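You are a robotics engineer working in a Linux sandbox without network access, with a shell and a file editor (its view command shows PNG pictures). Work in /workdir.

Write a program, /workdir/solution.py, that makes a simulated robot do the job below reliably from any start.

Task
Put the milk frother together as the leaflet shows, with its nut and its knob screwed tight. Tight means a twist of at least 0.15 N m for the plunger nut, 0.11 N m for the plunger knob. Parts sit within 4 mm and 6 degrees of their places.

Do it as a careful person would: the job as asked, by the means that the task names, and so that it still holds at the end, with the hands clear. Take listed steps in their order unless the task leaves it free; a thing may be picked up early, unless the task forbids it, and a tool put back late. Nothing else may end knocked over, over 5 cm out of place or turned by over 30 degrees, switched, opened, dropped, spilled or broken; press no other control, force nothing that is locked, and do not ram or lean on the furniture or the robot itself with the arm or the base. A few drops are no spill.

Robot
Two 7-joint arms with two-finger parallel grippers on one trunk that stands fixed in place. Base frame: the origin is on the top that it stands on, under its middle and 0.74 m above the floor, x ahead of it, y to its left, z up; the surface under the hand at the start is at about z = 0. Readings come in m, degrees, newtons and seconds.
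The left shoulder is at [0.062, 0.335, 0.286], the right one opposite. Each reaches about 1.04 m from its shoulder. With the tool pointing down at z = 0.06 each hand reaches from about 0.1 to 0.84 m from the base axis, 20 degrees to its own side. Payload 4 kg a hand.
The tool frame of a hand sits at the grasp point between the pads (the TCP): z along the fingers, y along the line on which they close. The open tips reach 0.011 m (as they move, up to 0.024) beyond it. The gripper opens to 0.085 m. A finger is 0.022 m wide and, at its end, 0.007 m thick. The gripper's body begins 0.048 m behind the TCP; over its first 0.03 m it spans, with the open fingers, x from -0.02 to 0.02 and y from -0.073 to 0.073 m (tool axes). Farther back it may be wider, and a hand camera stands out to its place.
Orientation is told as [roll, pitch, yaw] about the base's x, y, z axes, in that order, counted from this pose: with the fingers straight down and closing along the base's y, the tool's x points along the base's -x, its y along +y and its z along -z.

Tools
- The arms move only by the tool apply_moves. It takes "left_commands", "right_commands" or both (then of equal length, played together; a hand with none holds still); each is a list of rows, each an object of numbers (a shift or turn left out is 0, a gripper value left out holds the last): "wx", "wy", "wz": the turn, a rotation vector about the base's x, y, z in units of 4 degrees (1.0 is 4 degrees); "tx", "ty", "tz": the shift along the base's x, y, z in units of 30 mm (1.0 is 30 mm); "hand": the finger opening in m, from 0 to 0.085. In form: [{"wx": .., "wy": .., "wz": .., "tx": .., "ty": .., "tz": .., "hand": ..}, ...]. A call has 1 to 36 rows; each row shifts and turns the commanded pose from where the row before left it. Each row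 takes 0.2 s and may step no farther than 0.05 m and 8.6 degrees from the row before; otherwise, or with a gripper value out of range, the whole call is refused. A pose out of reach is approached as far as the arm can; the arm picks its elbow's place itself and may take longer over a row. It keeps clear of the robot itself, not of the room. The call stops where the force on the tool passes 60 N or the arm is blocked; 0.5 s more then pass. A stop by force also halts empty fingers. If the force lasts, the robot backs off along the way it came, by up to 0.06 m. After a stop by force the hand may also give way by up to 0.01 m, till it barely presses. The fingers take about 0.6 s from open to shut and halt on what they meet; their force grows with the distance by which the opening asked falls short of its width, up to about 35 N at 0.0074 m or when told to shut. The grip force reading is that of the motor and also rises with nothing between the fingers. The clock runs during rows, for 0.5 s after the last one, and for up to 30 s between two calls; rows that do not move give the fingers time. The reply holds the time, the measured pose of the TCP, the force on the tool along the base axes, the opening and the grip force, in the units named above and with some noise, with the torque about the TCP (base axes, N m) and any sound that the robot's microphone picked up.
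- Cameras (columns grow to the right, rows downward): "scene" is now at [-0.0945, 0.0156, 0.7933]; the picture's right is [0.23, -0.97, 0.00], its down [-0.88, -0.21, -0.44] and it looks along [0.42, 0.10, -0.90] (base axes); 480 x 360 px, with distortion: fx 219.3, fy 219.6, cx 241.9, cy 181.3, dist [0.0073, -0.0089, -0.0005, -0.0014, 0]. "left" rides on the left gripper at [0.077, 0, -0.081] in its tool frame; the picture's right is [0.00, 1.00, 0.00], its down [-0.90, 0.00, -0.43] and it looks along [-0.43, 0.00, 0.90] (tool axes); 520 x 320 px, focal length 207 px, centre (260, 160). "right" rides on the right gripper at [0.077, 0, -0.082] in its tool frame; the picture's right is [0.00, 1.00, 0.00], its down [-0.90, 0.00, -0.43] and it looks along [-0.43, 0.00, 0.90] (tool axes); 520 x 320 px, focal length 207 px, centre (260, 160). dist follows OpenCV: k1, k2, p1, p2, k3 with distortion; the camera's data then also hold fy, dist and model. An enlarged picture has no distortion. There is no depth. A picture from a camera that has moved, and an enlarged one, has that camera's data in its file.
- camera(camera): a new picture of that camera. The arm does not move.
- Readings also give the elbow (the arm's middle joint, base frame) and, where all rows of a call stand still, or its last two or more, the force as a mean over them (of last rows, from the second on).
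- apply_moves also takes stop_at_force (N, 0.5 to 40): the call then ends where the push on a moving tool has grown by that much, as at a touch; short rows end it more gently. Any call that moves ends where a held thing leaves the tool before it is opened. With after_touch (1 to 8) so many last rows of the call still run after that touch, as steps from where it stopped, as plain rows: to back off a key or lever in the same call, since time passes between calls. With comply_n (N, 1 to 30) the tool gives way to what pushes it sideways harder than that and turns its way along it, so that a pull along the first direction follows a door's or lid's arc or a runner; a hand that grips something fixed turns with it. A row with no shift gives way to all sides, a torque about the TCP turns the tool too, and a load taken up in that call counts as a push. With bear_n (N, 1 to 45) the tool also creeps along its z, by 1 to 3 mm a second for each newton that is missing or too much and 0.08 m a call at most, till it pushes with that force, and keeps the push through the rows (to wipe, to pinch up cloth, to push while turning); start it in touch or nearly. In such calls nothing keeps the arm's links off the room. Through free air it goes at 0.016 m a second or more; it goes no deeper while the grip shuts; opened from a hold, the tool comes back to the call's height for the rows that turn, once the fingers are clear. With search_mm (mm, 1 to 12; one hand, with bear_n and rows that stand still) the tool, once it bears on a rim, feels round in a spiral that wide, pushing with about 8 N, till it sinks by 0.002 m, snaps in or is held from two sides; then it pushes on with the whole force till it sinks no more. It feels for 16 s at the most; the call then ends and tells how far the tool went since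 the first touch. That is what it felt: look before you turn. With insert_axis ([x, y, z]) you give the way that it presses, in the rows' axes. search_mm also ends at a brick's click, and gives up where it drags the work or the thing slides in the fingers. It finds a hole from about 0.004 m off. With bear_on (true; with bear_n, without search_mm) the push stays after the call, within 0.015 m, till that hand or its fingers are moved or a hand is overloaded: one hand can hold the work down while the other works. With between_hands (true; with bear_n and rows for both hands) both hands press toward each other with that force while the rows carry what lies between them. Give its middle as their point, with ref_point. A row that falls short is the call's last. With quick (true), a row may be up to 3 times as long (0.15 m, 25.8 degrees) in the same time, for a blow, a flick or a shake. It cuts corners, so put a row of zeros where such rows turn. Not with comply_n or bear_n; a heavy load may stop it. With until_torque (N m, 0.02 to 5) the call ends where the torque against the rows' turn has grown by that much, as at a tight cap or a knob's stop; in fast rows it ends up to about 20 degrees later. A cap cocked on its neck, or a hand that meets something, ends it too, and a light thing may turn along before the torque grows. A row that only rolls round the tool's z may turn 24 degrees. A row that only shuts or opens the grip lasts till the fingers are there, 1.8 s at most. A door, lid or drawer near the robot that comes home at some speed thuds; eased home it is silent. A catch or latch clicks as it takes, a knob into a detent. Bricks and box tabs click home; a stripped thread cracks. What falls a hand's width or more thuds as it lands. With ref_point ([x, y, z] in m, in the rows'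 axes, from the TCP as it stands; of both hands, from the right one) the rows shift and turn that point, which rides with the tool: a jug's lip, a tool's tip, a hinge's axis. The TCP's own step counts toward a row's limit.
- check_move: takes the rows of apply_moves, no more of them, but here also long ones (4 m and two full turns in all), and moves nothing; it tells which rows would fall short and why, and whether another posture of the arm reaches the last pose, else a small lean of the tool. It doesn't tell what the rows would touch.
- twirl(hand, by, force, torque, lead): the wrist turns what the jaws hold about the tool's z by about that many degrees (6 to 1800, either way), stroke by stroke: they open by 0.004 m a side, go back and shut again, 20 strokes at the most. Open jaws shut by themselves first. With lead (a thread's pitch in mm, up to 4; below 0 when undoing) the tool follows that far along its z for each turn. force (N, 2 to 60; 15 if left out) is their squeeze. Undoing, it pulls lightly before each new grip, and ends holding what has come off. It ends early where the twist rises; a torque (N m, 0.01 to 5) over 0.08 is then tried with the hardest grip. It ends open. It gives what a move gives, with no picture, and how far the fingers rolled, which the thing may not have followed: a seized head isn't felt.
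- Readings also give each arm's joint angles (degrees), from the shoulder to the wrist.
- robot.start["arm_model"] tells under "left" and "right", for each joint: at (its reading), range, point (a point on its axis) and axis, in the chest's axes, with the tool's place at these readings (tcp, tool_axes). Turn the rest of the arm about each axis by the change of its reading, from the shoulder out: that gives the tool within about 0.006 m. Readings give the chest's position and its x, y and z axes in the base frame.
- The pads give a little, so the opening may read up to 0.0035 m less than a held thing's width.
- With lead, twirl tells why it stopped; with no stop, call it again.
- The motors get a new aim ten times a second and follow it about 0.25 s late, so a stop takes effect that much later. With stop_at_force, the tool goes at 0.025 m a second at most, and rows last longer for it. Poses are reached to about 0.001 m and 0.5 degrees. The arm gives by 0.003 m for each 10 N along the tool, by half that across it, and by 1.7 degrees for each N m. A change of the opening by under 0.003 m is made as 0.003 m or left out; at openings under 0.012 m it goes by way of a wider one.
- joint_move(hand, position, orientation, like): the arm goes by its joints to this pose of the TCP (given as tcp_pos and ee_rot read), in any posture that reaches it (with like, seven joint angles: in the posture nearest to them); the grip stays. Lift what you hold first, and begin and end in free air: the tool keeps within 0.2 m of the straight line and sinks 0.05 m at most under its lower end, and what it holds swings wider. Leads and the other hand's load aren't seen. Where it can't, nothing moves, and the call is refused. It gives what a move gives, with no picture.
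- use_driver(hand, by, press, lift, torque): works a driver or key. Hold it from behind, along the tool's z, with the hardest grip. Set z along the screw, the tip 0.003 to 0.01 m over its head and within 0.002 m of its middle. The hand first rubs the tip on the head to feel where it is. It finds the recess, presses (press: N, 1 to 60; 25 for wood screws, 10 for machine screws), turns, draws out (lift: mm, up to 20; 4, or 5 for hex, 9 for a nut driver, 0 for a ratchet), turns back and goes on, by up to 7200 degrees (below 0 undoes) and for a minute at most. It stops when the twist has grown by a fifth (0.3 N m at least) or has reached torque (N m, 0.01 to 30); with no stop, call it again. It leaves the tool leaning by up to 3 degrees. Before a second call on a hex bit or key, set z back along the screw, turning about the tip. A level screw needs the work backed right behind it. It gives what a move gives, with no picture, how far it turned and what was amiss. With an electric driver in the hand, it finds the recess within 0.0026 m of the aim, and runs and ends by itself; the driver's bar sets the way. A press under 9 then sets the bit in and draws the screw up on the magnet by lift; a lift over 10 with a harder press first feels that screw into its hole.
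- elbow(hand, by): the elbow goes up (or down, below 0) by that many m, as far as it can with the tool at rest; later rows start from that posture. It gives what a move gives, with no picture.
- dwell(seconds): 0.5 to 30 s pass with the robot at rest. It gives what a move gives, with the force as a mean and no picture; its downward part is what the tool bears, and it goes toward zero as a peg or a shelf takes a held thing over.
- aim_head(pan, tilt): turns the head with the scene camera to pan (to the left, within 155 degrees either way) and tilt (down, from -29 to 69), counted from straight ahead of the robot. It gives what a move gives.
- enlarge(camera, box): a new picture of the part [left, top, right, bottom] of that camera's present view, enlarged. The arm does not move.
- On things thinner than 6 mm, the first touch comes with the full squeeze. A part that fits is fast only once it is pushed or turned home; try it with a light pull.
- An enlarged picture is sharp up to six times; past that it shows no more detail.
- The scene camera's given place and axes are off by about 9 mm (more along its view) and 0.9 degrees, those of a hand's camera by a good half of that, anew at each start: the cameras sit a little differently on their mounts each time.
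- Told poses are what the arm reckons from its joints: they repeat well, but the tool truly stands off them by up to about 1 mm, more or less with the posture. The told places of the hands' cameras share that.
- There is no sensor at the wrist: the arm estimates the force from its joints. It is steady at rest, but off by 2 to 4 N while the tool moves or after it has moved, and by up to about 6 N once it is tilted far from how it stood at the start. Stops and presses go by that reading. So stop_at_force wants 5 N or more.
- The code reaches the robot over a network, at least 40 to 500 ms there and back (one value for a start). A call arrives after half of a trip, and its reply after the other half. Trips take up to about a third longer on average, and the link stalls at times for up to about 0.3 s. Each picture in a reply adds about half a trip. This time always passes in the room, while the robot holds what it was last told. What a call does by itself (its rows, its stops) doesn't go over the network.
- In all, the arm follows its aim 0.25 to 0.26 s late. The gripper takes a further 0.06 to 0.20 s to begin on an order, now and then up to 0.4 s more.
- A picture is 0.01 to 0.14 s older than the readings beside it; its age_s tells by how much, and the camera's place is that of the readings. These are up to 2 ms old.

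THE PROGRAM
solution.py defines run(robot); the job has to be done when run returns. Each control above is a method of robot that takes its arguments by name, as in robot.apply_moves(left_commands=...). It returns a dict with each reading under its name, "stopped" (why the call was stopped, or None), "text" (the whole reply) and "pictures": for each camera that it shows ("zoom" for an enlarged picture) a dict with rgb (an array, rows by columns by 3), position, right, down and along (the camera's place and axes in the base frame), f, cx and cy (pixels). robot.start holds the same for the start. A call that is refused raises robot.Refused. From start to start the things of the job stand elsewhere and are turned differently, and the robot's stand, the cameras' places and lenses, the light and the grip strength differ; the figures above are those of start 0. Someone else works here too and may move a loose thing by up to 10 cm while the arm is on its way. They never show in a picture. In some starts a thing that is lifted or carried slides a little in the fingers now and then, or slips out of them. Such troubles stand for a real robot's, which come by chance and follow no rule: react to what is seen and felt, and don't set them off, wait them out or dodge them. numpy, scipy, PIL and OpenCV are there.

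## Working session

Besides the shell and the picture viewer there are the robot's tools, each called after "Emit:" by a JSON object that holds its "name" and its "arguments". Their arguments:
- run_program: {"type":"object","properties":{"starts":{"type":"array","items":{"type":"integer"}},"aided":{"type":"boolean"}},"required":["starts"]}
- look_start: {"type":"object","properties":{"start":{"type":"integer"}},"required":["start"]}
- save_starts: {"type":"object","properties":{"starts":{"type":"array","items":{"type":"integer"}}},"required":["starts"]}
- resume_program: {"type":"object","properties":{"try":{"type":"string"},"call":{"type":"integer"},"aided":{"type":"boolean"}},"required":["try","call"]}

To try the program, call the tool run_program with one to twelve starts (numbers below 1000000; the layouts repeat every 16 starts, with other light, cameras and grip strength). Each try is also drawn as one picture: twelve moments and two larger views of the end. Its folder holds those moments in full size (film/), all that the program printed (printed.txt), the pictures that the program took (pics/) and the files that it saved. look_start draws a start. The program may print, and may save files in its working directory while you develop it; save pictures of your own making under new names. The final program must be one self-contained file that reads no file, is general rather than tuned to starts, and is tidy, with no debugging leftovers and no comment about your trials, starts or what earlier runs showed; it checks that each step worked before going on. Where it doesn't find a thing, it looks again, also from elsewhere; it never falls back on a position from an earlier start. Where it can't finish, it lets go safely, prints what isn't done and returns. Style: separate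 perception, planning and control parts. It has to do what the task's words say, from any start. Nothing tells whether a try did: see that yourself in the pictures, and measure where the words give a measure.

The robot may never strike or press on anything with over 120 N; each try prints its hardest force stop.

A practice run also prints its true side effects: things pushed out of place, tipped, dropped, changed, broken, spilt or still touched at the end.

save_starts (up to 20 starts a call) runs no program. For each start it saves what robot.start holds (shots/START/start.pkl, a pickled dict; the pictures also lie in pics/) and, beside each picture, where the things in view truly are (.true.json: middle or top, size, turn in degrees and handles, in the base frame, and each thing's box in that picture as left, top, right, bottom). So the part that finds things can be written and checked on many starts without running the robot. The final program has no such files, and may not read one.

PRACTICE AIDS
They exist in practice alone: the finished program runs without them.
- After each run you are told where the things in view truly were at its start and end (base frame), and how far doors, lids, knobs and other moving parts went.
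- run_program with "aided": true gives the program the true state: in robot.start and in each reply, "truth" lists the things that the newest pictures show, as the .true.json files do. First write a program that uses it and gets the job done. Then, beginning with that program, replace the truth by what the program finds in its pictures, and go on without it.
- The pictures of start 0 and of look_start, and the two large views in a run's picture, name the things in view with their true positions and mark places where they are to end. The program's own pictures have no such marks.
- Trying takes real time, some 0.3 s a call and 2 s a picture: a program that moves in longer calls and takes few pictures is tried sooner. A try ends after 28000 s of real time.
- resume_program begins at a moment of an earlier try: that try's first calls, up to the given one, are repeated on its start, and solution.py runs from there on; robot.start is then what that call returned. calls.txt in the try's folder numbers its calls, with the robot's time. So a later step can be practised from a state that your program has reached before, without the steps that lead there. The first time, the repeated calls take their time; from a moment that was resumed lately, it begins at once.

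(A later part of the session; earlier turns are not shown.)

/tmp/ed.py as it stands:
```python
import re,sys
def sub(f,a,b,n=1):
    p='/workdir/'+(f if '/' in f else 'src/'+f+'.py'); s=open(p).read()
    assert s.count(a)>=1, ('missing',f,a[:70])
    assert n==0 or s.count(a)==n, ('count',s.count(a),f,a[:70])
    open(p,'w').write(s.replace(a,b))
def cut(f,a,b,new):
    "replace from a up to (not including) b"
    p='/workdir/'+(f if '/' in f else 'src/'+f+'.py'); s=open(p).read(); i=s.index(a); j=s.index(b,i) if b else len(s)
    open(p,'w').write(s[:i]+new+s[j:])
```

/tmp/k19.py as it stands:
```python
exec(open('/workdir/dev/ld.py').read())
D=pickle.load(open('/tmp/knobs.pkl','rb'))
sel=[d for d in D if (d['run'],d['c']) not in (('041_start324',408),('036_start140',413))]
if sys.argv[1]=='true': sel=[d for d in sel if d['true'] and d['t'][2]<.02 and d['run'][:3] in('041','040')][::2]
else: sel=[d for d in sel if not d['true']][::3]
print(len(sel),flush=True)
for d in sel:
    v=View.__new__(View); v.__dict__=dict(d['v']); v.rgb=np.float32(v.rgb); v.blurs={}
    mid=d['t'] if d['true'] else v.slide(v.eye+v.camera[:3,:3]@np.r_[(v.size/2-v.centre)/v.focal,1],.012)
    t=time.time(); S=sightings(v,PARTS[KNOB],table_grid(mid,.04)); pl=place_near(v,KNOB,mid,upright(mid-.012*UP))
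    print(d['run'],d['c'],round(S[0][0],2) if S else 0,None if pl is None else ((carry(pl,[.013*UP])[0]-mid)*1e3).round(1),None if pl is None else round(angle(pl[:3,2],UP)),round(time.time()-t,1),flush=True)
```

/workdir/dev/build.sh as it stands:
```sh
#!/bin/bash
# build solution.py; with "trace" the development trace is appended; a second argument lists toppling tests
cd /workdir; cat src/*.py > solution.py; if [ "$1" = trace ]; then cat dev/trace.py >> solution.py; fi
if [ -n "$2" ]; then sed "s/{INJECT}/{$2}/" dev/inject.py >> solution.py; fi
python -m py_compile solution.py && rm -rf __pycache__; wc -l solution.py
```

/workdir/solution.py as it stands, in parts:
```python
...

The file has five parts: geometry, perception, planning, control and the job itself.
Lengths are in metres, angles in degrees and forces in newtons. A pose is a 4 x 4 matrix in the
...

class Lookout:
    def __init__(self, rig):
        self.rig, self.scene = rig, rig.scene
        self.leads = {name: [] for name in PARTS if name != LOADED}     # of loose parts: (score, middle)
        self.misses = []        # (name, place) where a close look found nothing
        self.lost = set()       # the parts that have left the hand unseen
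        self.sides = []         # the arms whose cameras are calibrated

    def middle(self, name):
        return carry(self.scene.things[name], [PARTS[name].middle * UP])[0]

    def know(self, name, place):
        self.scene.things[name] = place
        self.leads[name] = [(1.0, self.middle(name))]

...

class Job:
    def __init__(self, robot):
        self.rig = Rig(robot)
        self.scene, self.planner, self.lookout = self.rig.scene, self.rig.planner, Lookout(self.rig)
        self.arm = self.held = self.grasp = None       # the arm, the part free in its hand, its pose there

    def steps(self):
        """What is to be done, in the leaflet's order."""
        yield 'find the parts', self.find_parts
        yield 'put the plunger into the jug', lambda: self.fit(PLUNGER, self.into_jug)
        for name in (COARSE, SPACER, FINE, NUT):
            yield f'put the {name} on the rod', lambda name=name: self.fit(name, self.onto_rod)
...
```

```bash
cd /workdir; cat src/d_planning.py
```

```text
# ======================================================================================
# Planning
# ======================================================================================

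SIDES = ('left', 'right')
FINGERTIP, OPEN_FINGERTIP = 0.024, 0.011    # beyond the TCP, with the fingers nearly shut and wide open
PAD_HALF_WIDTH = 0.011
FINGER_ROOM = 0.02          # how much wider than a part the fingers open
READY = 0.085               # how far back from a part the hand looks at it
ROD_IN_VIEW = (0.035, 0.04, 0.11)       # where, in the tool frame, no held part hides the rod's tip
WRENCH_SLOPE, WRENCH_TURN = 32.0, 25.0  # of the hand that takes the nut from the side
WRIST_END = 162.0           # strokes of the wrist go from minus this to plus this
TRAVEL_HEIGHT = 0.24
CEILING = 0.775             # shelves may hang above this
JOINT_SPEED = 17.0
IMPOSSIBLE = 500.0          # plans are costed in seconds; this much rules one out
MAST = [(0, 0, 0.02, 0.06), (0, 0, 0.06, 0.055)] + [
    (-0.125 * (z - 0.1), 0, z, 0.035) for z in np.arange(0.1, 0.85, 0.04)]


def hand_balls(opening):
    """Balls (x, y, z, radius in the tool frame) that fill the hand and wrist."""
    y = opening / 2
    tips = [(x, s * (y + 0.005), 0.016, 0.008) for x in (-0.004, 0.004) for s in (-1, 1)]
    fingers = [(0, s * (y + out), z, radius) for s in (-1, 1)
               for out, z, radius in ((0.007, -0.002, 0.012), (0.016, -0.025, 0.017))]
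    body = [(0, across, -0.062, 0.022) for across in (-0.052, -0.026, 0, 0.026, 0.052)]
    camera = [(0.078, 0, -0.092, 0.024)] + [(0.055, s, -0.15, 0.024) for s in (-0.025, 0.025)]
    wrist = [(0, 0, -z, radius) for z, radius in ((0.108, 0.042), (0.15, 0.048), (0.19, 0.048), (0.23, 0.048),
                                                  (0.27, 0.058), (0.31, 0.058))]
    return np.array(tips + fingers + body + camera + wrist)


def finger_ends(opening):
    """Points (in the tool frame) on the outer faces of the fingers, near their tips."""
    return np.array([(x, s * (opening / 2 + 0.007), FINGERTIP - back) for x in (-PAD_HALF_WIDTH, 0, PAD_HALF_WIDTH)
                     for s in (-1, 1) for back in (0, 0.004, 0.008, 0.012)])


def rolling(balls):
    """Balls that cover these at any roll of the tool."""
    rolls = pose(0 * UP, rotation(np.arange(60, 360, 60)[:, None] * UP))
    return np.concatenate([balls, *balls_at(rolls, balls[length(balls[:, :2]) > 0.04])])


def straight_grasp(part):
    """The pose in the tool frame of a part that is held along its axis."""
    return pose((FINGERTIP - part.reach + part.grip) * UP, TOOL_DOWN)


def held_balls(part, grasp):
    """The hand's balls, and small ones on the outside of a part that has this pose in the tool frame."""
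    points = [radius * heading(bearing) + height * UP
              for radius, bottom, top in part.drums for height in np.arange(bottom, top, 0.05)
              for bearing in np.arange(0, 360, 45 if radius > 0.02 else 120)]
    return np.r_[hand_balls(part.width), np.c_[carry(grasp, points), np.full(len(points), 0.002)]]


def balls_at(poses, balls):
    centres = carry(poses, balls[:, :3])
    return np.concatenate([centres, np.broadcast_to(balls[:, 3:], centres.shape[:-1] + (1,))], -1)


def gap(balls, others):
    """Least distance from each set of balls to the others."""
    row = balls.reshape(-1, 4)
    pieces = np.array_split(row, 1 + len(row) * len(others) // 500_000)
    nearest = np.concatenate([(cdist(piece[:, :3], others[:, :3]) - others[:, 3]).min(1) for piece in pieces])
    return (nearest - row[:, 3]).reshape(balls.shape[:-1]).min(-1)


def shortfall(room, wanted, least=0.0):
    """The cost of having less room than is wanted."""
    share = np.clip((wanted - room) / (wanted - least), 0, None)
    return 20 * share ** 2 + IMPOSSIBLE * (share > 1)


class Chain:
    """The kinematics of one arm."""

    def __init__(self, start, side):
        model = start['arm_model'][side]
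        chest = pose(start['chest position'], np.array(start['chest axes']).T)
        self.at, self.limits = np.array(model['at']), np.array(model['range'])
        self.points = carry(chest, model['point'])
        self.axes = unit(model['axis']) @ chest[:3, :3].T
        self.tool = chest @ pose(model['tcp'], np.array(model['tool_axes']).T)
        self.foot = self.points[0] * FLAT
        self.column = np.array([(*self.foot[:2], z, 0.055) for z in np.linspace(0.03, self.points[1, 2], 7)])

    def forward(self, joints):
        """Tool poses, joint places and joint axes for these joint angles."""
        spins = rotation((joints - self.at)[..., None] * self.axes)
        steps = pose(self.points - (spins @ self.points[..., None])[..., 0], spins)
        link, points, directions = np.eye(4), [], []
        for index in range(7):
            link = link @ steps[..., index, :, :]
            points.append(link[..., :3, :3] @ self.points[index] + origin(link))
            directions.append(link[..., :3, :3] @ self.axes[index])
        return link @ self.tool, np.stack(points, -2), np.stack(directions, -2)

    def inverse(self, targets, joints, rounds, moving=1.0):
        """The least change of the moving joints that reaches the targets, and whether it does."""
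        for _ in range(rounds):
            tools, points, directions = self.forward(joints)
            miss = np.concatenate([origin(targets) - origin(tools),
                                   0.3 * np.radians(turn_between(tools, targets))], -1)
            sweep = np.cross(directions, origin(tools)[..., None, :] - points)
            effect = np.swapaxes(np.concatenate([sweep, 0.3 * directions], -1), -1, -2) * moving
            back = np.swapaxes(effect, -1, -2)
            step = (back @ np.linalg.solve(effect @ back + 1e-4 * np.eye(6), miss[..., None]))[..., 0]
            joints = joints + np.degrees(step) / np.maximum(1, 2 * np.abs(step).max(-1, keepdims=True))
        return joints, length(miss) < 0.002

    def postures(self, targets, swivels, present):
        """Postures that reach the targets, elbow up or like the present one, each with its target's index."""
        wrists = origin(backed(targets, 0.31)) - self.foot
        bearings = np.degrees(np.arctan2(wrists[:, 1], wrists[:, 0])) * self.axes[0, 2]
        seeds = np.array([(-swivel, 20, swivel, 100, 0, bend, roll)
                          for swivel in swivels for bend in (60, -50) for roll in (-90, 90)], float)
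        index = np.repeat(np.arange(len(targets)), len(seeds))
        joints = np.tile(seeds, (len(targets), 1))
        joints[:, 0] += bearings[index]
        if abs(present[2]) > 20:
            index, joints = np.r_[index, :len(targets)], np.r_[joints, [present] * len(targets)]
        joints, reached = self.inverse(targets[index], joints, 20, np.array([1, 1, 0, 1, 1, 1, 1]))
        joints = (joints + 180) % 360 - 180
        good = reached & (self.slack(joints) > 0) & (np.abs(joints[:, 0]) < 150)
        _, first = np.unique(np.c_[index, np.round(joints / 5)][good], axis=0, return_index=True)
        return joints[good][first], index[good][first]

    def follow(self, routes, joints):
        """The postures that the arm goes through along each route, and whether it gets through."""
        path, through = [], True
        for stage in range(routes.shape[-3]):
            joints, reached = self.inverse(routes[..., stage, :, :], joints, 3)
            path.append(joints)
            through = through & reached
        return np.stack(path, -2), through

    def legs(self, start, end):
        """Postures on the even way to another, so close that the tool strays and sinks little between them."""
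        path = np.linspace(start, end, 21)
        points = origin(self.forward(path)[0])
        stray = cdist(points, np.linspace(points[0], points[-1], 21)).min(1).max()
        if stray < 0.16 and points[:, 2].min() > points[[0, -1], 2].min() - 0.035:
            return []
        middle = path[5 + np.argmax(np.minimum(np.abs(path[5:16, 5]), 25) - np.abs(np.linspace(-1, 1, 11)))]
        return [*self.legs(start, middle), middle, *self.legs(middle, end)]

    def wrist(self, joints):
        """The last joint's angle, counted about the tool's z."""
        return joints[..., 6] * np.sign(dot(self.axes[6], self.tool[:3, 2]))

    def strokes(self, tool, joints):
        """The postures that the arm goes through as its wrist turns a downward tool from end to end."""
        joints = self.inverse(tool, joints, 10)[0]
        turns = np.linspace(0, self.wrist(joints) + np.array([-WRIST_END, WRIST_END]), 20).T
        return self.follow(turned(tool, turns[..., None] * UP, origin(tool)), np.stack([joints] * 2))[0].reshape(-1, 7)

    def slack(self, joints):
        """Degrees left to the nearest joint limit, straight elbow or straight wrist."""
        limits = np.minimum(joints - self.limits[:, 0], self.limits[:, 1] - joints).min(-1)
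        return np.minimum(limits, np.minimum(joints[..., 3] - 12, np.abs(joints[..., 5]) - 8))

    def balls(self, joints, hand):
        """Balls that fill the hand, the forearm and the upper arm."""
        tools, points, _ = self.forward(joints)
        shoulder, elbow, wrist = points[..., 1, :], points[..., 3, :], points[..., 5, :]
        links = [end + share * (elbow - end) for end in (wrist, shoulder) for share in np.linspace(0.15, 1, 6)]
        links = np.stack(links, -2)
        links = np.concatenate([links, np.full(links.shape[:-1] + (1,), 0.055)], -1)
        return np.concatenate([balls_at(tools, hand), links], -2)


class Scene:
    """What is known of the table: the loose things, the board and the big things at the back."""

    def __init__(self):
        self.things = {}
        self.board = self.backdrop = self.walls = None

    def lay_out(self, board, backdrop, robot):
        """No wall stands between the bare stretches of the table and the robot's balls."""
        self.board, self.backdrop = board, backdrop
        beside = robot[:, None, :3] + (robot[:, None, 3:] + 0.06) * heading(np.arange(0, 360, 45))
        self.walls = ConvexHull(np.r_[backdrop.bare, beside.reshape(-1, 3)][:, :2]).equations

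    def ground(self, points):
        return BOARD_TOP * (self.board.outside(points) < 0)

    def room_to_things(self, balls, ignore=()):
        points, room = balls[..., :3], np.ones(balls.shape[:-1])
        for name, place in self.things.items():
            if name in ignore:
                continue
            drums = [(0, *drum) for drum in PARTS[name].drums] + [HANDLE] * (name == JUG)
            local = (points - origin(place)) @ place[:3, :3]
            for offset, radius, bottom, top in drums:
                excess = np.stack([np.hypot(local[..., 0] - offset, local[..., 1]) - radius,
                                   np.abs(local[..., 2] - (bottom + top) / 2) - (top - bottom) / 2], -1)
                room = np.minimum(room, outside_box(excess))
        return (room - balls[..., 3]).min(-1)

    def room_to_backdrop(self, balls):
        """The leaflet, and whatever else hides much of the table, is taken to lean back from its foot."""
        height = balls[..., 2]
        room = np.maximum(0.49 * height - 0.87 * self.backdrop.depth(balls), height - 0.28)
        return (room - 1.4 * balls[..., 3]).min(-1)

    def room_to_walls(self, balls):
        return -(balls[..., :2] @ self.walls[:, :2].T + self.walls[:, 2] + balls[..., 3:]).max((-1, -2))

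    def risk(self, balls, ignore=()):
        """The cost of passing through these sets of balls, one path for each leading index."""
        bulk = balls[..., balls.reshape(-1, *balls.shape[-2:])[0, :, 3] > 0.01, :]
        cost = shortfall(self.room_to_things(balls, ignore).min(-1), 0.02, -0.002)
        cost += shortfall((bulk[..., 2] - bulk[..., 3] - self.ground(bulk[..., :3])).min((-1, -2)), 0.008, -0.004)
        cost += shortfall(CEILING - (bulk[..., 2] + bulk[..., 3]).max((-1, -2)), 0.012)
        cost += shortfall(self.room_to_backdrop(bulk).min(-1), 0.03, -0.015)
        cost += shortfall(gap(balls, np.array(MAST)).min(-1), 0.03, -0.005)
        return cost + shortfall(self.room_to_walls(bulk).min(-1), 0.055, 0.02)


def spun_round(tools, pivots, step=15):
    """Tool poses at every turn about the vertical through their pivots, along a new first axis."""
    turns = np.arange(0, 360, step)[:, None] * UP
    return turned(tools, turns.reshape(-1, *(1,) * (tools.ndim - 2), 3), pivots)


def aimed(tools, point, spot):
    """Tool poses shifted so that the point lies at that spot of the tool's frame."""
    return shifted(tools, point - carry(tools, [spot])[..., 0, :])


def raised(tools, name=None):
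    """Tool poses lifted to where the hand, with that part in it, passes over everything."""
    height = TRAVEL_HEIGHT + 0.07 * (name in (PLUNGER, LOADED))
    return shifted(tools, np.maximum(height - origin(tools)[..., 2:], 0) * UP)


def total_cost(plans):
    return sum(plan.cost for plan in plans)


def grasps(part, place, floor):
    """Tool poses that take a part across its axis, and their costs. The rows differ in how far aside the pads are."""
    axis = place[:3, 2]
    level = np.cross(UP, axis) if abs(axis[2]) < 0.9999 else np.array([0.0, 1.0, 0.0])
    facing = axes(-axis, np.cross(axis, level))
    spin, lean = (grid.ravel() for grid in np.meshgrid(np.arange(0, 360, 15), np.arange(-180, 180, 5)))
    frames = facing @ rotation(spin[:, None] * UP) @ rotation(lean[:, None] * [0, 1, 0])
    x, y, z = np.moveaxis(frames, -1, 0)
    lean = np.minimum(np.abs(lean), 180 - np.abs(lean)) if part.reversible else np.abs(lean)

    # A slanted pad takes the part nearer to its low corner, which stays off the floor or the disc.
    centre = origin(place) + part.grip * axis
    normal, depth = (axis, part.grip - part.disc) if part.disc else (UP, centre[2] - floor - 0.0005)
    slant, dodge = x @ normal, np.array([[0], [-0.006], [0.006]]) * (part.radius < 0.014)
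    aside = np.clip(0.012 * slant + dodge, -0.006, 0.006)
    sag = PAD_HALF_WIDTH * np.abs(slant) - aside * slant + (part.width / 2 + 0.012) * np.abs(y @ normal)
    reach = np.minimum(np.maximum(part.reach, 0.0001 * lean), (depth - 0.001 - sag) / np.maximum(-z @ normal, 0.1))
    fingertip = np.interp(part.width, (0.05, 0.085), (FINGERTIP, OPEN_FINGERTIP))
    tools = pose(centre + aside[..., None] * x + (reach - fingertip)[..., None] * z, frames)
    costs = (lean / 3 + (15 if part is PARTS[part.name] else 150) * (lean > part.lean) + 600 * np.abs(dodge)
             + 1000 * np.maximum(part.reach - reach, 0) + IMPOSSIBLE * (reach <= -0.0006))
    usable = (angle(z, -UP) < 68) & (reach[0] > -0.0006) & ((lean > 15) | (lean % 10 == 0))
    if part.disc:
        usable &= lean <= 35
    return tools[:, usable], costs[:, usable]


@dataclass
class Plan:
    side: str
    stations: np.ndarray    # the poses that the tool goes through
    joints: np.ndarray      # the posture at the first of them
    via: np.ndarray         # a posture on the way there, or None
    swept: np.ndarray       # balls that cover the arm on its way there and along the route
    cost: float


class Planner:
    """Chooses where and how the arms go, from their present postures."""

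    def __init__(self, scene, arms):
        self.scene, self.arms = scene, arms
        self.failed_grasps = []

    def other(self, side):
        return self.arms['left' if side == 'right' else 'right']

    def transfers(self, side, ends, hand, ignore, past):
        """Ways by the joints to each of these postures: straight, with the elbow more bent, shoulder first and last.

        Returns, for each way, the posture halfway, the swept balls and the cost.
        """
        chain, joints, shoulder = self.arms[side].chain, self.arms[side].joints, np.arange(7) == 0
        halfway = [(joints + ends) / 2 + bend * (np.arange(7) == 3) for bend in (0, 15, 35)]
        vias = np.stack([*halfway, np.where(shoulder, ends, joints), np.where(shoulder, joints, ends)], 1)
        corners, share = vias[:, :, None], np.linspace(0.2, 1, 5)[:, None]
        legs = [joints + share * (corners - joints), corners + share * (ends[:, None, None] - corners)]
        swept = chain.balls(np.concatenate(legs, 2), hand)
        costs = (self.scene.risk(swept, ignore) + [0, 6, 9, 6, 6]
                 + shortfall(self.scene.room_to_things(swept).min(-1), 0.025, 0.005)
                 + shortfall(gap(swept, self.other(side).chain.column).min(-1), 0.07, 0.04))
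        return vias, swept, costs + (shortfall(gap(swept, self.other(side).balls()).min(-1), 0.05) if past else 0)

    def cheapest(self, sides, stations, costs, hand, ignore=(), swivels=(0,), extra=None, past=False):
        """The best of many routes, for one of these arms that goes by its joints to the route's start.

        `extra` adds costs by first postures and swept balls. With `past`, the other arm stays where it is.
        """
        stations = np.stack(np.broadcast_arrays(*stations)).reshape(len(stations), -1, 4, 4)
        if stations.shape[1] == 0:
            return None
        routes = route(*stations)
        balls = balls_at(routes, hand)
        costs = np.ravel(costs) + self.scene.risk(balls, ignore)
        plans = []
        for side in sides:
            chain, joints, column = self.arms[side].chain, self.arms[side].joints, self.other(side).chain.column
            rough = (costs + shortfall(gap(balls, chain.column).min(-1), 0.06, 0.025)
                     + shortfall(gap(balls, column).min(-1), 0.09, 0.04))
            short = np.argsort(rough)[:min(150, np.sum(rough < IMPOSSIBLE))]
            starts, index = chain.postures(routes[short, 0], swivels, joints) if len(short) else ([], [])
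            if not len(index):
                continue
            index = short[index]
            paths, through = chain.follow(routes[index], starts)
            swept = chain.balls(paths, hand)
            totals = (rough[index] + self.scene.risk(swept, ignore) + IMPOSSIBLE * ~through
                      + shortfall(gap(swept, column).min(-1), 0.07, 0.04)
                      + shortfall(chain.slack(paths).min(-1), 14, 2)
                      + np.abs(starts - joints).max(-1) / JOINT_SPEED + np.abs(starts[:, 2]) / 30
                      + 15 * (starts[:, 5] < 0) + (0 if extra is None else extra(starts, swept)))
            few = np.argsort(totals)[:24]
            vias, swings, tolls = self.transfers(side, starts[few], hand, ignore, past)
            rank, way = np.unravel_index(np.argmin(totals[few, None] + tolls), tolls.shape)
            best = few[rank]
            plans.append(Plan(side, stations[:, index[best]], starts[best], vias[rank, way] if way else None,
                              np.r_[swings[rank, way], swept[best]].reshape(-1, 4), totals[best] + tolls[rank, way]))
        return min((plan for plan in plans if plan.cost < IMPOSSIBLE), key=lambda plan: plan.cost, default=None)

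    def rest(self, side, avoid):
        """A place, high up and near the arm's own foot, where it waits clear of the given balls."""
        foot, hand = self.arms[side].chain.foot, hand_balls(self.arms[side].opening)
        places = np.array([foot + reach * heading(np.sign(foot[1]) * bearing) + height * UP
                           for bearing in (-50, -30, -10, 15, 35) for reach in (0.27, 0.36) for height in (0.3, 0.36)])
        return self.cheapest([side], [spun_round(pose(places, TOOL_DOWN), places, 60)], 0, hand, past=True,
                             extra=lambda _, swept: shortfall(gap(swept[:, -1], avoid), 0.13, 0.01))

    def look(self, sides, point, height):
        """A pose at that height from which the hand's camera looks down on a point."""
        tools = np.stack([aimed(pose(point, TOOL_DOWN), point, (ahead, 0, height - point[2]))
                          for ahead in (0.05, -0.02, -0.1)])
        return self.cheapest(sides, [spun_round(tools, point, 30)], np.tile([0, 1, 5], 12), hand_balls(0.085))

    def peer(self, sides):
        """A pose from which an empty hand looks down into the jug."""
        tip = origin(self.scene.things[JUG]) + (JUG_FLOOR + ROD_LENGTH) * UP
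        return self.cheapest(sides, [spun_round(aimed(pose(tip, TOOL_DOWN), tip, ROD_IN_VIEW), tip, 30)], 0,
                             hand_balls(0.085))

    def calibration(self, side):
        """Poses from which the hand's camera sees the jug's rim: from opposite sides, near and far, and abreast."""
        rim = origin(self.scene.things[JUG]) + RIM_HEIGHT * UP
        stations = [spun_round(aimed(pose(rim, rotation(yaw * UP) @ TOOL_DOWN), rim, spot), rim)
                    for yaw, *spot in ((0, 0.05, 0, 0.19), (0, 0.045, 0, 0.08), (90, 0.045, 0.05, 0.1),
                                       (90, 0.045, -0.05, 0.1), (180, 0.045, 0, 0.08), (180, 0.05, 0, 0.19))]
        return self.cheapest([side], stations, 0, hand_balls(0.085))

    def pick(self, sides, name, place, near=None):
        """Stations: above the part, ready to take it, at it. With `near`, the hand is about ready at that pose."""
        part = PARTS[name].as_it_lies(place)
        on_table = origin(place)[2] + lowest(part, place[:3, 2]) < BOARD_TOP / 2
        tools, costs = grasps(part, place, 0 if on_table else BOARD_TOP)
        hand, ignore = hand_balls(part.width + FINGER_ROOM), (name, PLUNGER) if name == LOADED else (name,)
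        tips, ends = balls_at(tools, hand[:4]), carry(tools, finger_ends(part.width + FINGER_ROOM))
        to_board = np.where(ends[..., 2] < BOARD_TOP + 0.001, self.scene.board.outside(ends), 1).min(-1)
        costs += 60 * on_table * np.clip(1 - to_board / 0.007, 0, 2) ** 2
        for failed in self.failed_grasps:
            costs += 15 * (length(tips[..., None, :3] - carry(failed, hand[:4, :3])).min(-1).max(-1) < 0.005)
        best = np.argmin(costs + shortfall(self.scene.room_to_things(tips, ignore), 0.008, -0.002), 0)
        tools, costs = tools[best, range(len(best))], costs[best, range(len(best))]
        ready = backed(tools, READY)
        if near is not None:
            costs += IMPOSSIBLE * ((length(turn_between(near, ready)) > 32)
                                   | (length(origin(near) - origin(ready)) > 0.05))
        return self.cheapest(sides, [raised(ready, name), ready, tools], costs, hand, ignore)

    def free_spots(self, reach):
        """Level places up to so far along the board that have room for a part, the roomiest first."""
        spots = carry(self.scene.board.place, [(along, across, 0) for along in np.arange(-reach, reach + 0.01, 0.03)
                                               for across in (-0.06, 0, 0.06)])
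        spots = spots[np.abs(self.scene.board.outside(spots) - 0.01) > 0.048]
        spots[:, 2] = self.scene.ground(spots)
        room = self.scene.room_to_things(np.c_[spots + 0.005 * UP, np.zeros(len(spots))][:, None], (LOADED,))
        return spots[np.argsort(-room)[:np.sum(room > 0.05)]]

    def set_down(self, side, part, grasp, spots):
        """Stations: above a spot, the held part on it as upright as the hand allows, the hand drawn back."""
        tool = np.linalg.inv(grasp)
        lean = angle(tool[:3, 2], -UP)
        tilts = np.array([tilt for tilt in part.drops if lean - part.slant < tilt <= lean or tilt > 100])
        frames = rotation(tilts[:, None] * unit(np.cross(UP, tool[:3, 2]) + 1e-6 * FLAT))
        places = pose(spots[:, None] - lowest(part, frames[..., 2])[:, None] * UP, frames)
        tools = spun_round(places @ tool, origin(places), 20)
        stations = [raised(tools, part.name), tools, raised(backed(tools, READY), part.name)]
        costs = np.broadcast_to(tilts * (1 + (tilts > 25)), tools.shape[:-2])
        return self.cheapest([side], stations, costs, held_balls(part, grasp), (part.name,))

    def fitting(self, side, part, grasp):
        """Stations: where the camera sees past the held part to the jug, the part over its place, the part in it."""
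        jug = origin(self.scene.things[JUG])
        if part.name in (PLUNGER, LOADED):
            mouth, spot, depth = jug + RIM_HEIGHT * UP, (0.05, 0.08, 0.2), RIM_HEIGHT - JUG_FLOOR
        else:
            mouth, spot, depth = jug + (JUG_FLOOR + ROD_LENGTH) * UP, ROD_IN_VIEW, 0.005 if part.name == KNOB else 0.06
        tools = spun_round(upright(mouth) @ np.linalg.inv(grasp), mouth)
        hand = held_balls(part, grasp)
        stations = [aimed(tools, mouth, spot), shifted(tools, 0.02 * UP), shifted(tools, -depth * UP)]
        if part.name == KNOB:
            return self.cheapest_for_strokes(side, stations, hand, PARTS)
        return self.cheapest([side], stations, 0, hand, PARTS)

    def fitters(self, part):
        """The arms that get at the jug well with a part that they hold straight."""
        plans = list(filter(None, (self.fitting(side, part, straight_grasp(part)) for side in self.arms)))
        return [plan.side for plan in plans if plan.cost < min(plan.cost for plan in plans) + 20]

    def cheapest_for_strokes(self, side, stations, hand, ignore, past=False):
        """The best route for an arm whose wrist then goes to and fro, which also swings the elbow."""
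        plan = self.cheapest([side], stations, 0, rolling(hand), ignore, past=past,
                             extra=lambda starts, _: np.abs(starts[:, 6]) / 8)
        if plan is None:
            return None
        chain = self.arms[side].chain
        swept = chain.balls(chain.strokes(plan.stations[-1], plan.joints), hand)
        cost = plan.cost + self.scene.risk(swept, ignore)
        return replace(plan, swept=np.r_[plan.swept, swept.reshape(-1, 4)], cost=cost) if cost < IMPOSSIBLE else None

    def twirl(self, side, foot, past=False):
        """Stations for a hand that turns the rod from above: over it, at it."""
        tools = spun_round(pose(foot + (ROD_LENGTH - 0.004) * UP, TOOL_DOWN), foot, 60)
        return self.cheapest_for_strokes(side, [shifted(tools, 0.11 * UP), tools], hand_balls(0.02), (LOADED,), past)

    def wrench(self, top, foot):
        """Stations for the other hand, which comes from the side to the nut, turns it and leaves."""
        chain, hand = self.arms[top.side].chain, rolling(hand_balls(0.02))
        waiting, working = (chain.balls(chain.inverse(tool, top.joints, 10)[0], hand) for tool in top.stations)
        elbows = chain.balls(chain.strokes(top.stations[-1], top.joints)[4::5], hand[:0])
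        working = np.r_[working, elbows.reshape(-1, 4)]

        def crowding(_, swept):
            low = swept[..., 0, 2] < 0.1
            return shortfall(np.where(low, gap(swept, working), gap(swept, waiting)).min(-1), 0.04, 0.015)

        nut = foot + (SEATS[NUT] + NUT_THREAD + PARTS[NUT].grip + 0.002) * UP
        level = axes(heading(0.0) * np.cos(np.radians(WRENCH_SLOPE)) - UP * np.sin(np.radians(WRENCH_SLOPE)), -UP)
        tools = spun_round(backed(pose(nut, level), FINGERTIP - 0.007), nut, 5)
        ready, ends = backed(tools, 0.06), turned(tools, -WRENCH_TURN * UP, nut)
        stations = [raised(backed(tools, 0.13)), ready, tools, between(tools, ends, 2)[:, 0], ends, tools, ready]
        return self.cheapest([self.other(top.side).side], stations, 0, hand_balls(PARTS[NUT].width + FINGER_ROOM),
                             (LOADED,), (-50, -25, 0, 25, 50), crowding)

    def two_hands(self, foot):
        """Plans for a hand on the rod and a hand on the nut, with the plunger standing there."""
        tops = [self.twirl(side, foot) for side in self.arms]
        pairs = [(top, self.wrench(top, foot)) for top in tops if top is not None]
        return min((pair for pair in pairs if pair[1] is not None), key=total_cost, default=None)

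    def workplace(self, place):
        """An arm to carry the plunger from that place, and a spot where both hands get at it well."""
        picks = list(filter(None, (self.pick([side], LOADED, place) for side in self.arms)))
        best, least = None, np.inf
        for spot in sorted(self.free_spots(0.3), key=lambda spot: -spot[2]):
            pair = self.two_hands(spot)
            work = np.inf if pair is None else total_cost(pair) + 10 * (spot[2] < BOARD_TOP)
            for pick in picks if work < least else ():
                tools = spun_round(shifted(pick.stations[-1], spot - origin(place)), spot, 20)
                put = self.cheapest([pick.side], [raised(tools, LOADED), tools], 0, hand_balls(0.02), (LOADED,))
                if put is not None and work + pick.cost + put.cost < least:
                    best, least = (pick.side, spot), work + pick.cost + put.cost
            if least < 25:
                break
        if best is None:
            raise Trouble('there is no room to screw the nut down')
        return best
```

```bash
cd /workdir; cat > /tmp/e3.py <<'E'
exec(open('/tmp/ed.py').read())
sub('f_lookout','''=====

class Lookout:
''','''=====


class Lookout:
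    """Finds the parts, and looks whether each is where it should be."""

''')
sub('a_geometry','The file has five parts: geometry, perception, planning, control and the job itself.','The file has six parts: geometry, perception, planning, control, looking and the job itself.')
sub('g_job','''class Job:
''','''class Job:
    """The steps of the leaflet. Each checks its result and raises Trouble if that is wrong."""

''')
E
python /tmp/e3.py; awk 'length>120' src/*; dev/build.sh; python -m pyflakes solution.py 2>&1 | head; grep -n -i "start[0-9 ]\|run 0\|trial\|debug\|open(" solution.py | head -20; cp solution.py /tmp/solution_042.py; rm -rf /tmp/src_042; cp -r src /tmp/src_042; timeout 60 python /tmp/k19.py true | head -4
```

```text
2237 solution.py
python3.13: No module named pyflakes
383:    outward, along = (heading(np.arange(start, start + 360, 18)) @ sight for start in (0, 90))
2036:        start = arm.pose
2037:        mouth = shifted(start, origin(self.scene.things[JUG]) + (RIM_HEIGHT + 0.006) * UP - origin(start @ self.grasp))
7
040_start310 429 0.75 [1.6 0.8 0. ] 0 4.2
040_start312 404 0.69 [0.1 0.9 0. ] 0 4.8
040_start317 375 0.54 [ 0.4 -0.3 -0.1] 136 4.0
Traceback (most recent call last):
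  File "/tmp/k19.py", line 11, in <module>
    print(d['run'],d['c'],round(S[0][0],2) if S else 0,None if pl is None else ((carry(pl,[.013*UP])[0]-mid)*1e3).round(1),None if pl is None else round(angle(pl[:3,2],UP)),round(time.time()-t,1),flush=True)
    ~~~~~^^^^^^^^^^^^^^^^^^^^^^^^^^^^^^^^^^^^^^^^^^^^^^^^^^^^^^^^^^^^^^^^^^^^^^^^^^^^^^^^^^^^^^^^^^^^^^^^^^^^^^^^^^^^^^^^^^^^^^^^^^^^^^^^^^^^^^^^^^^^^^^^^^^^^^^^^^^^^^^^^^^^^^^^^^^^^^^^^^^^^^^^^^^^^^^^^^^^^^
BrokenPipeError: [Errno 32] Broken pipe
Exception ignored on flushing sys.stdout:
BrokenPipeError: [Errno 32] Broken pipe
```

```bash
cd /workdir; python - <<'E'
import symtable,builtins,importlib.util,ast,re
src=open('solution.py').read()
spec=importlib.util.spec_from_file_location('s','solution.py'); m=importlib.util.module_from_spec(spec); import sys; sys.modules['s']=m; sys.dont_write_bytecode=True; spec.loader.exec_module(m)
def walk(t):
    for s in t.get_symbols():
        if s.is_global() and s.is_referenced() and not hasattr(m,s.get_name()) and not hasattr(builtins,s.get_name()): print('undefined',t.get_name(),s.get_name())
    for c in t.get_children(): walk(c)
walk(symtable.symtable(src,'s','exec'))
for n in ast.walk(ast.parse(src)):
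    if isinstance(n,(ast.FunctionDef,ast.ClassDef)) and len(re.findall(r'\b'+n.name+r'\b',src))<2: print('unused',n.name)
for n in vars(m):
    if n.isupper() and len(re.findall(r'\b'+n+r'\b',src))<2: print('unused',n)
print('ok')
E
rm -rf __pycache__
```

```text
undefined top part
undefined top z
unused axes_round
ok
```

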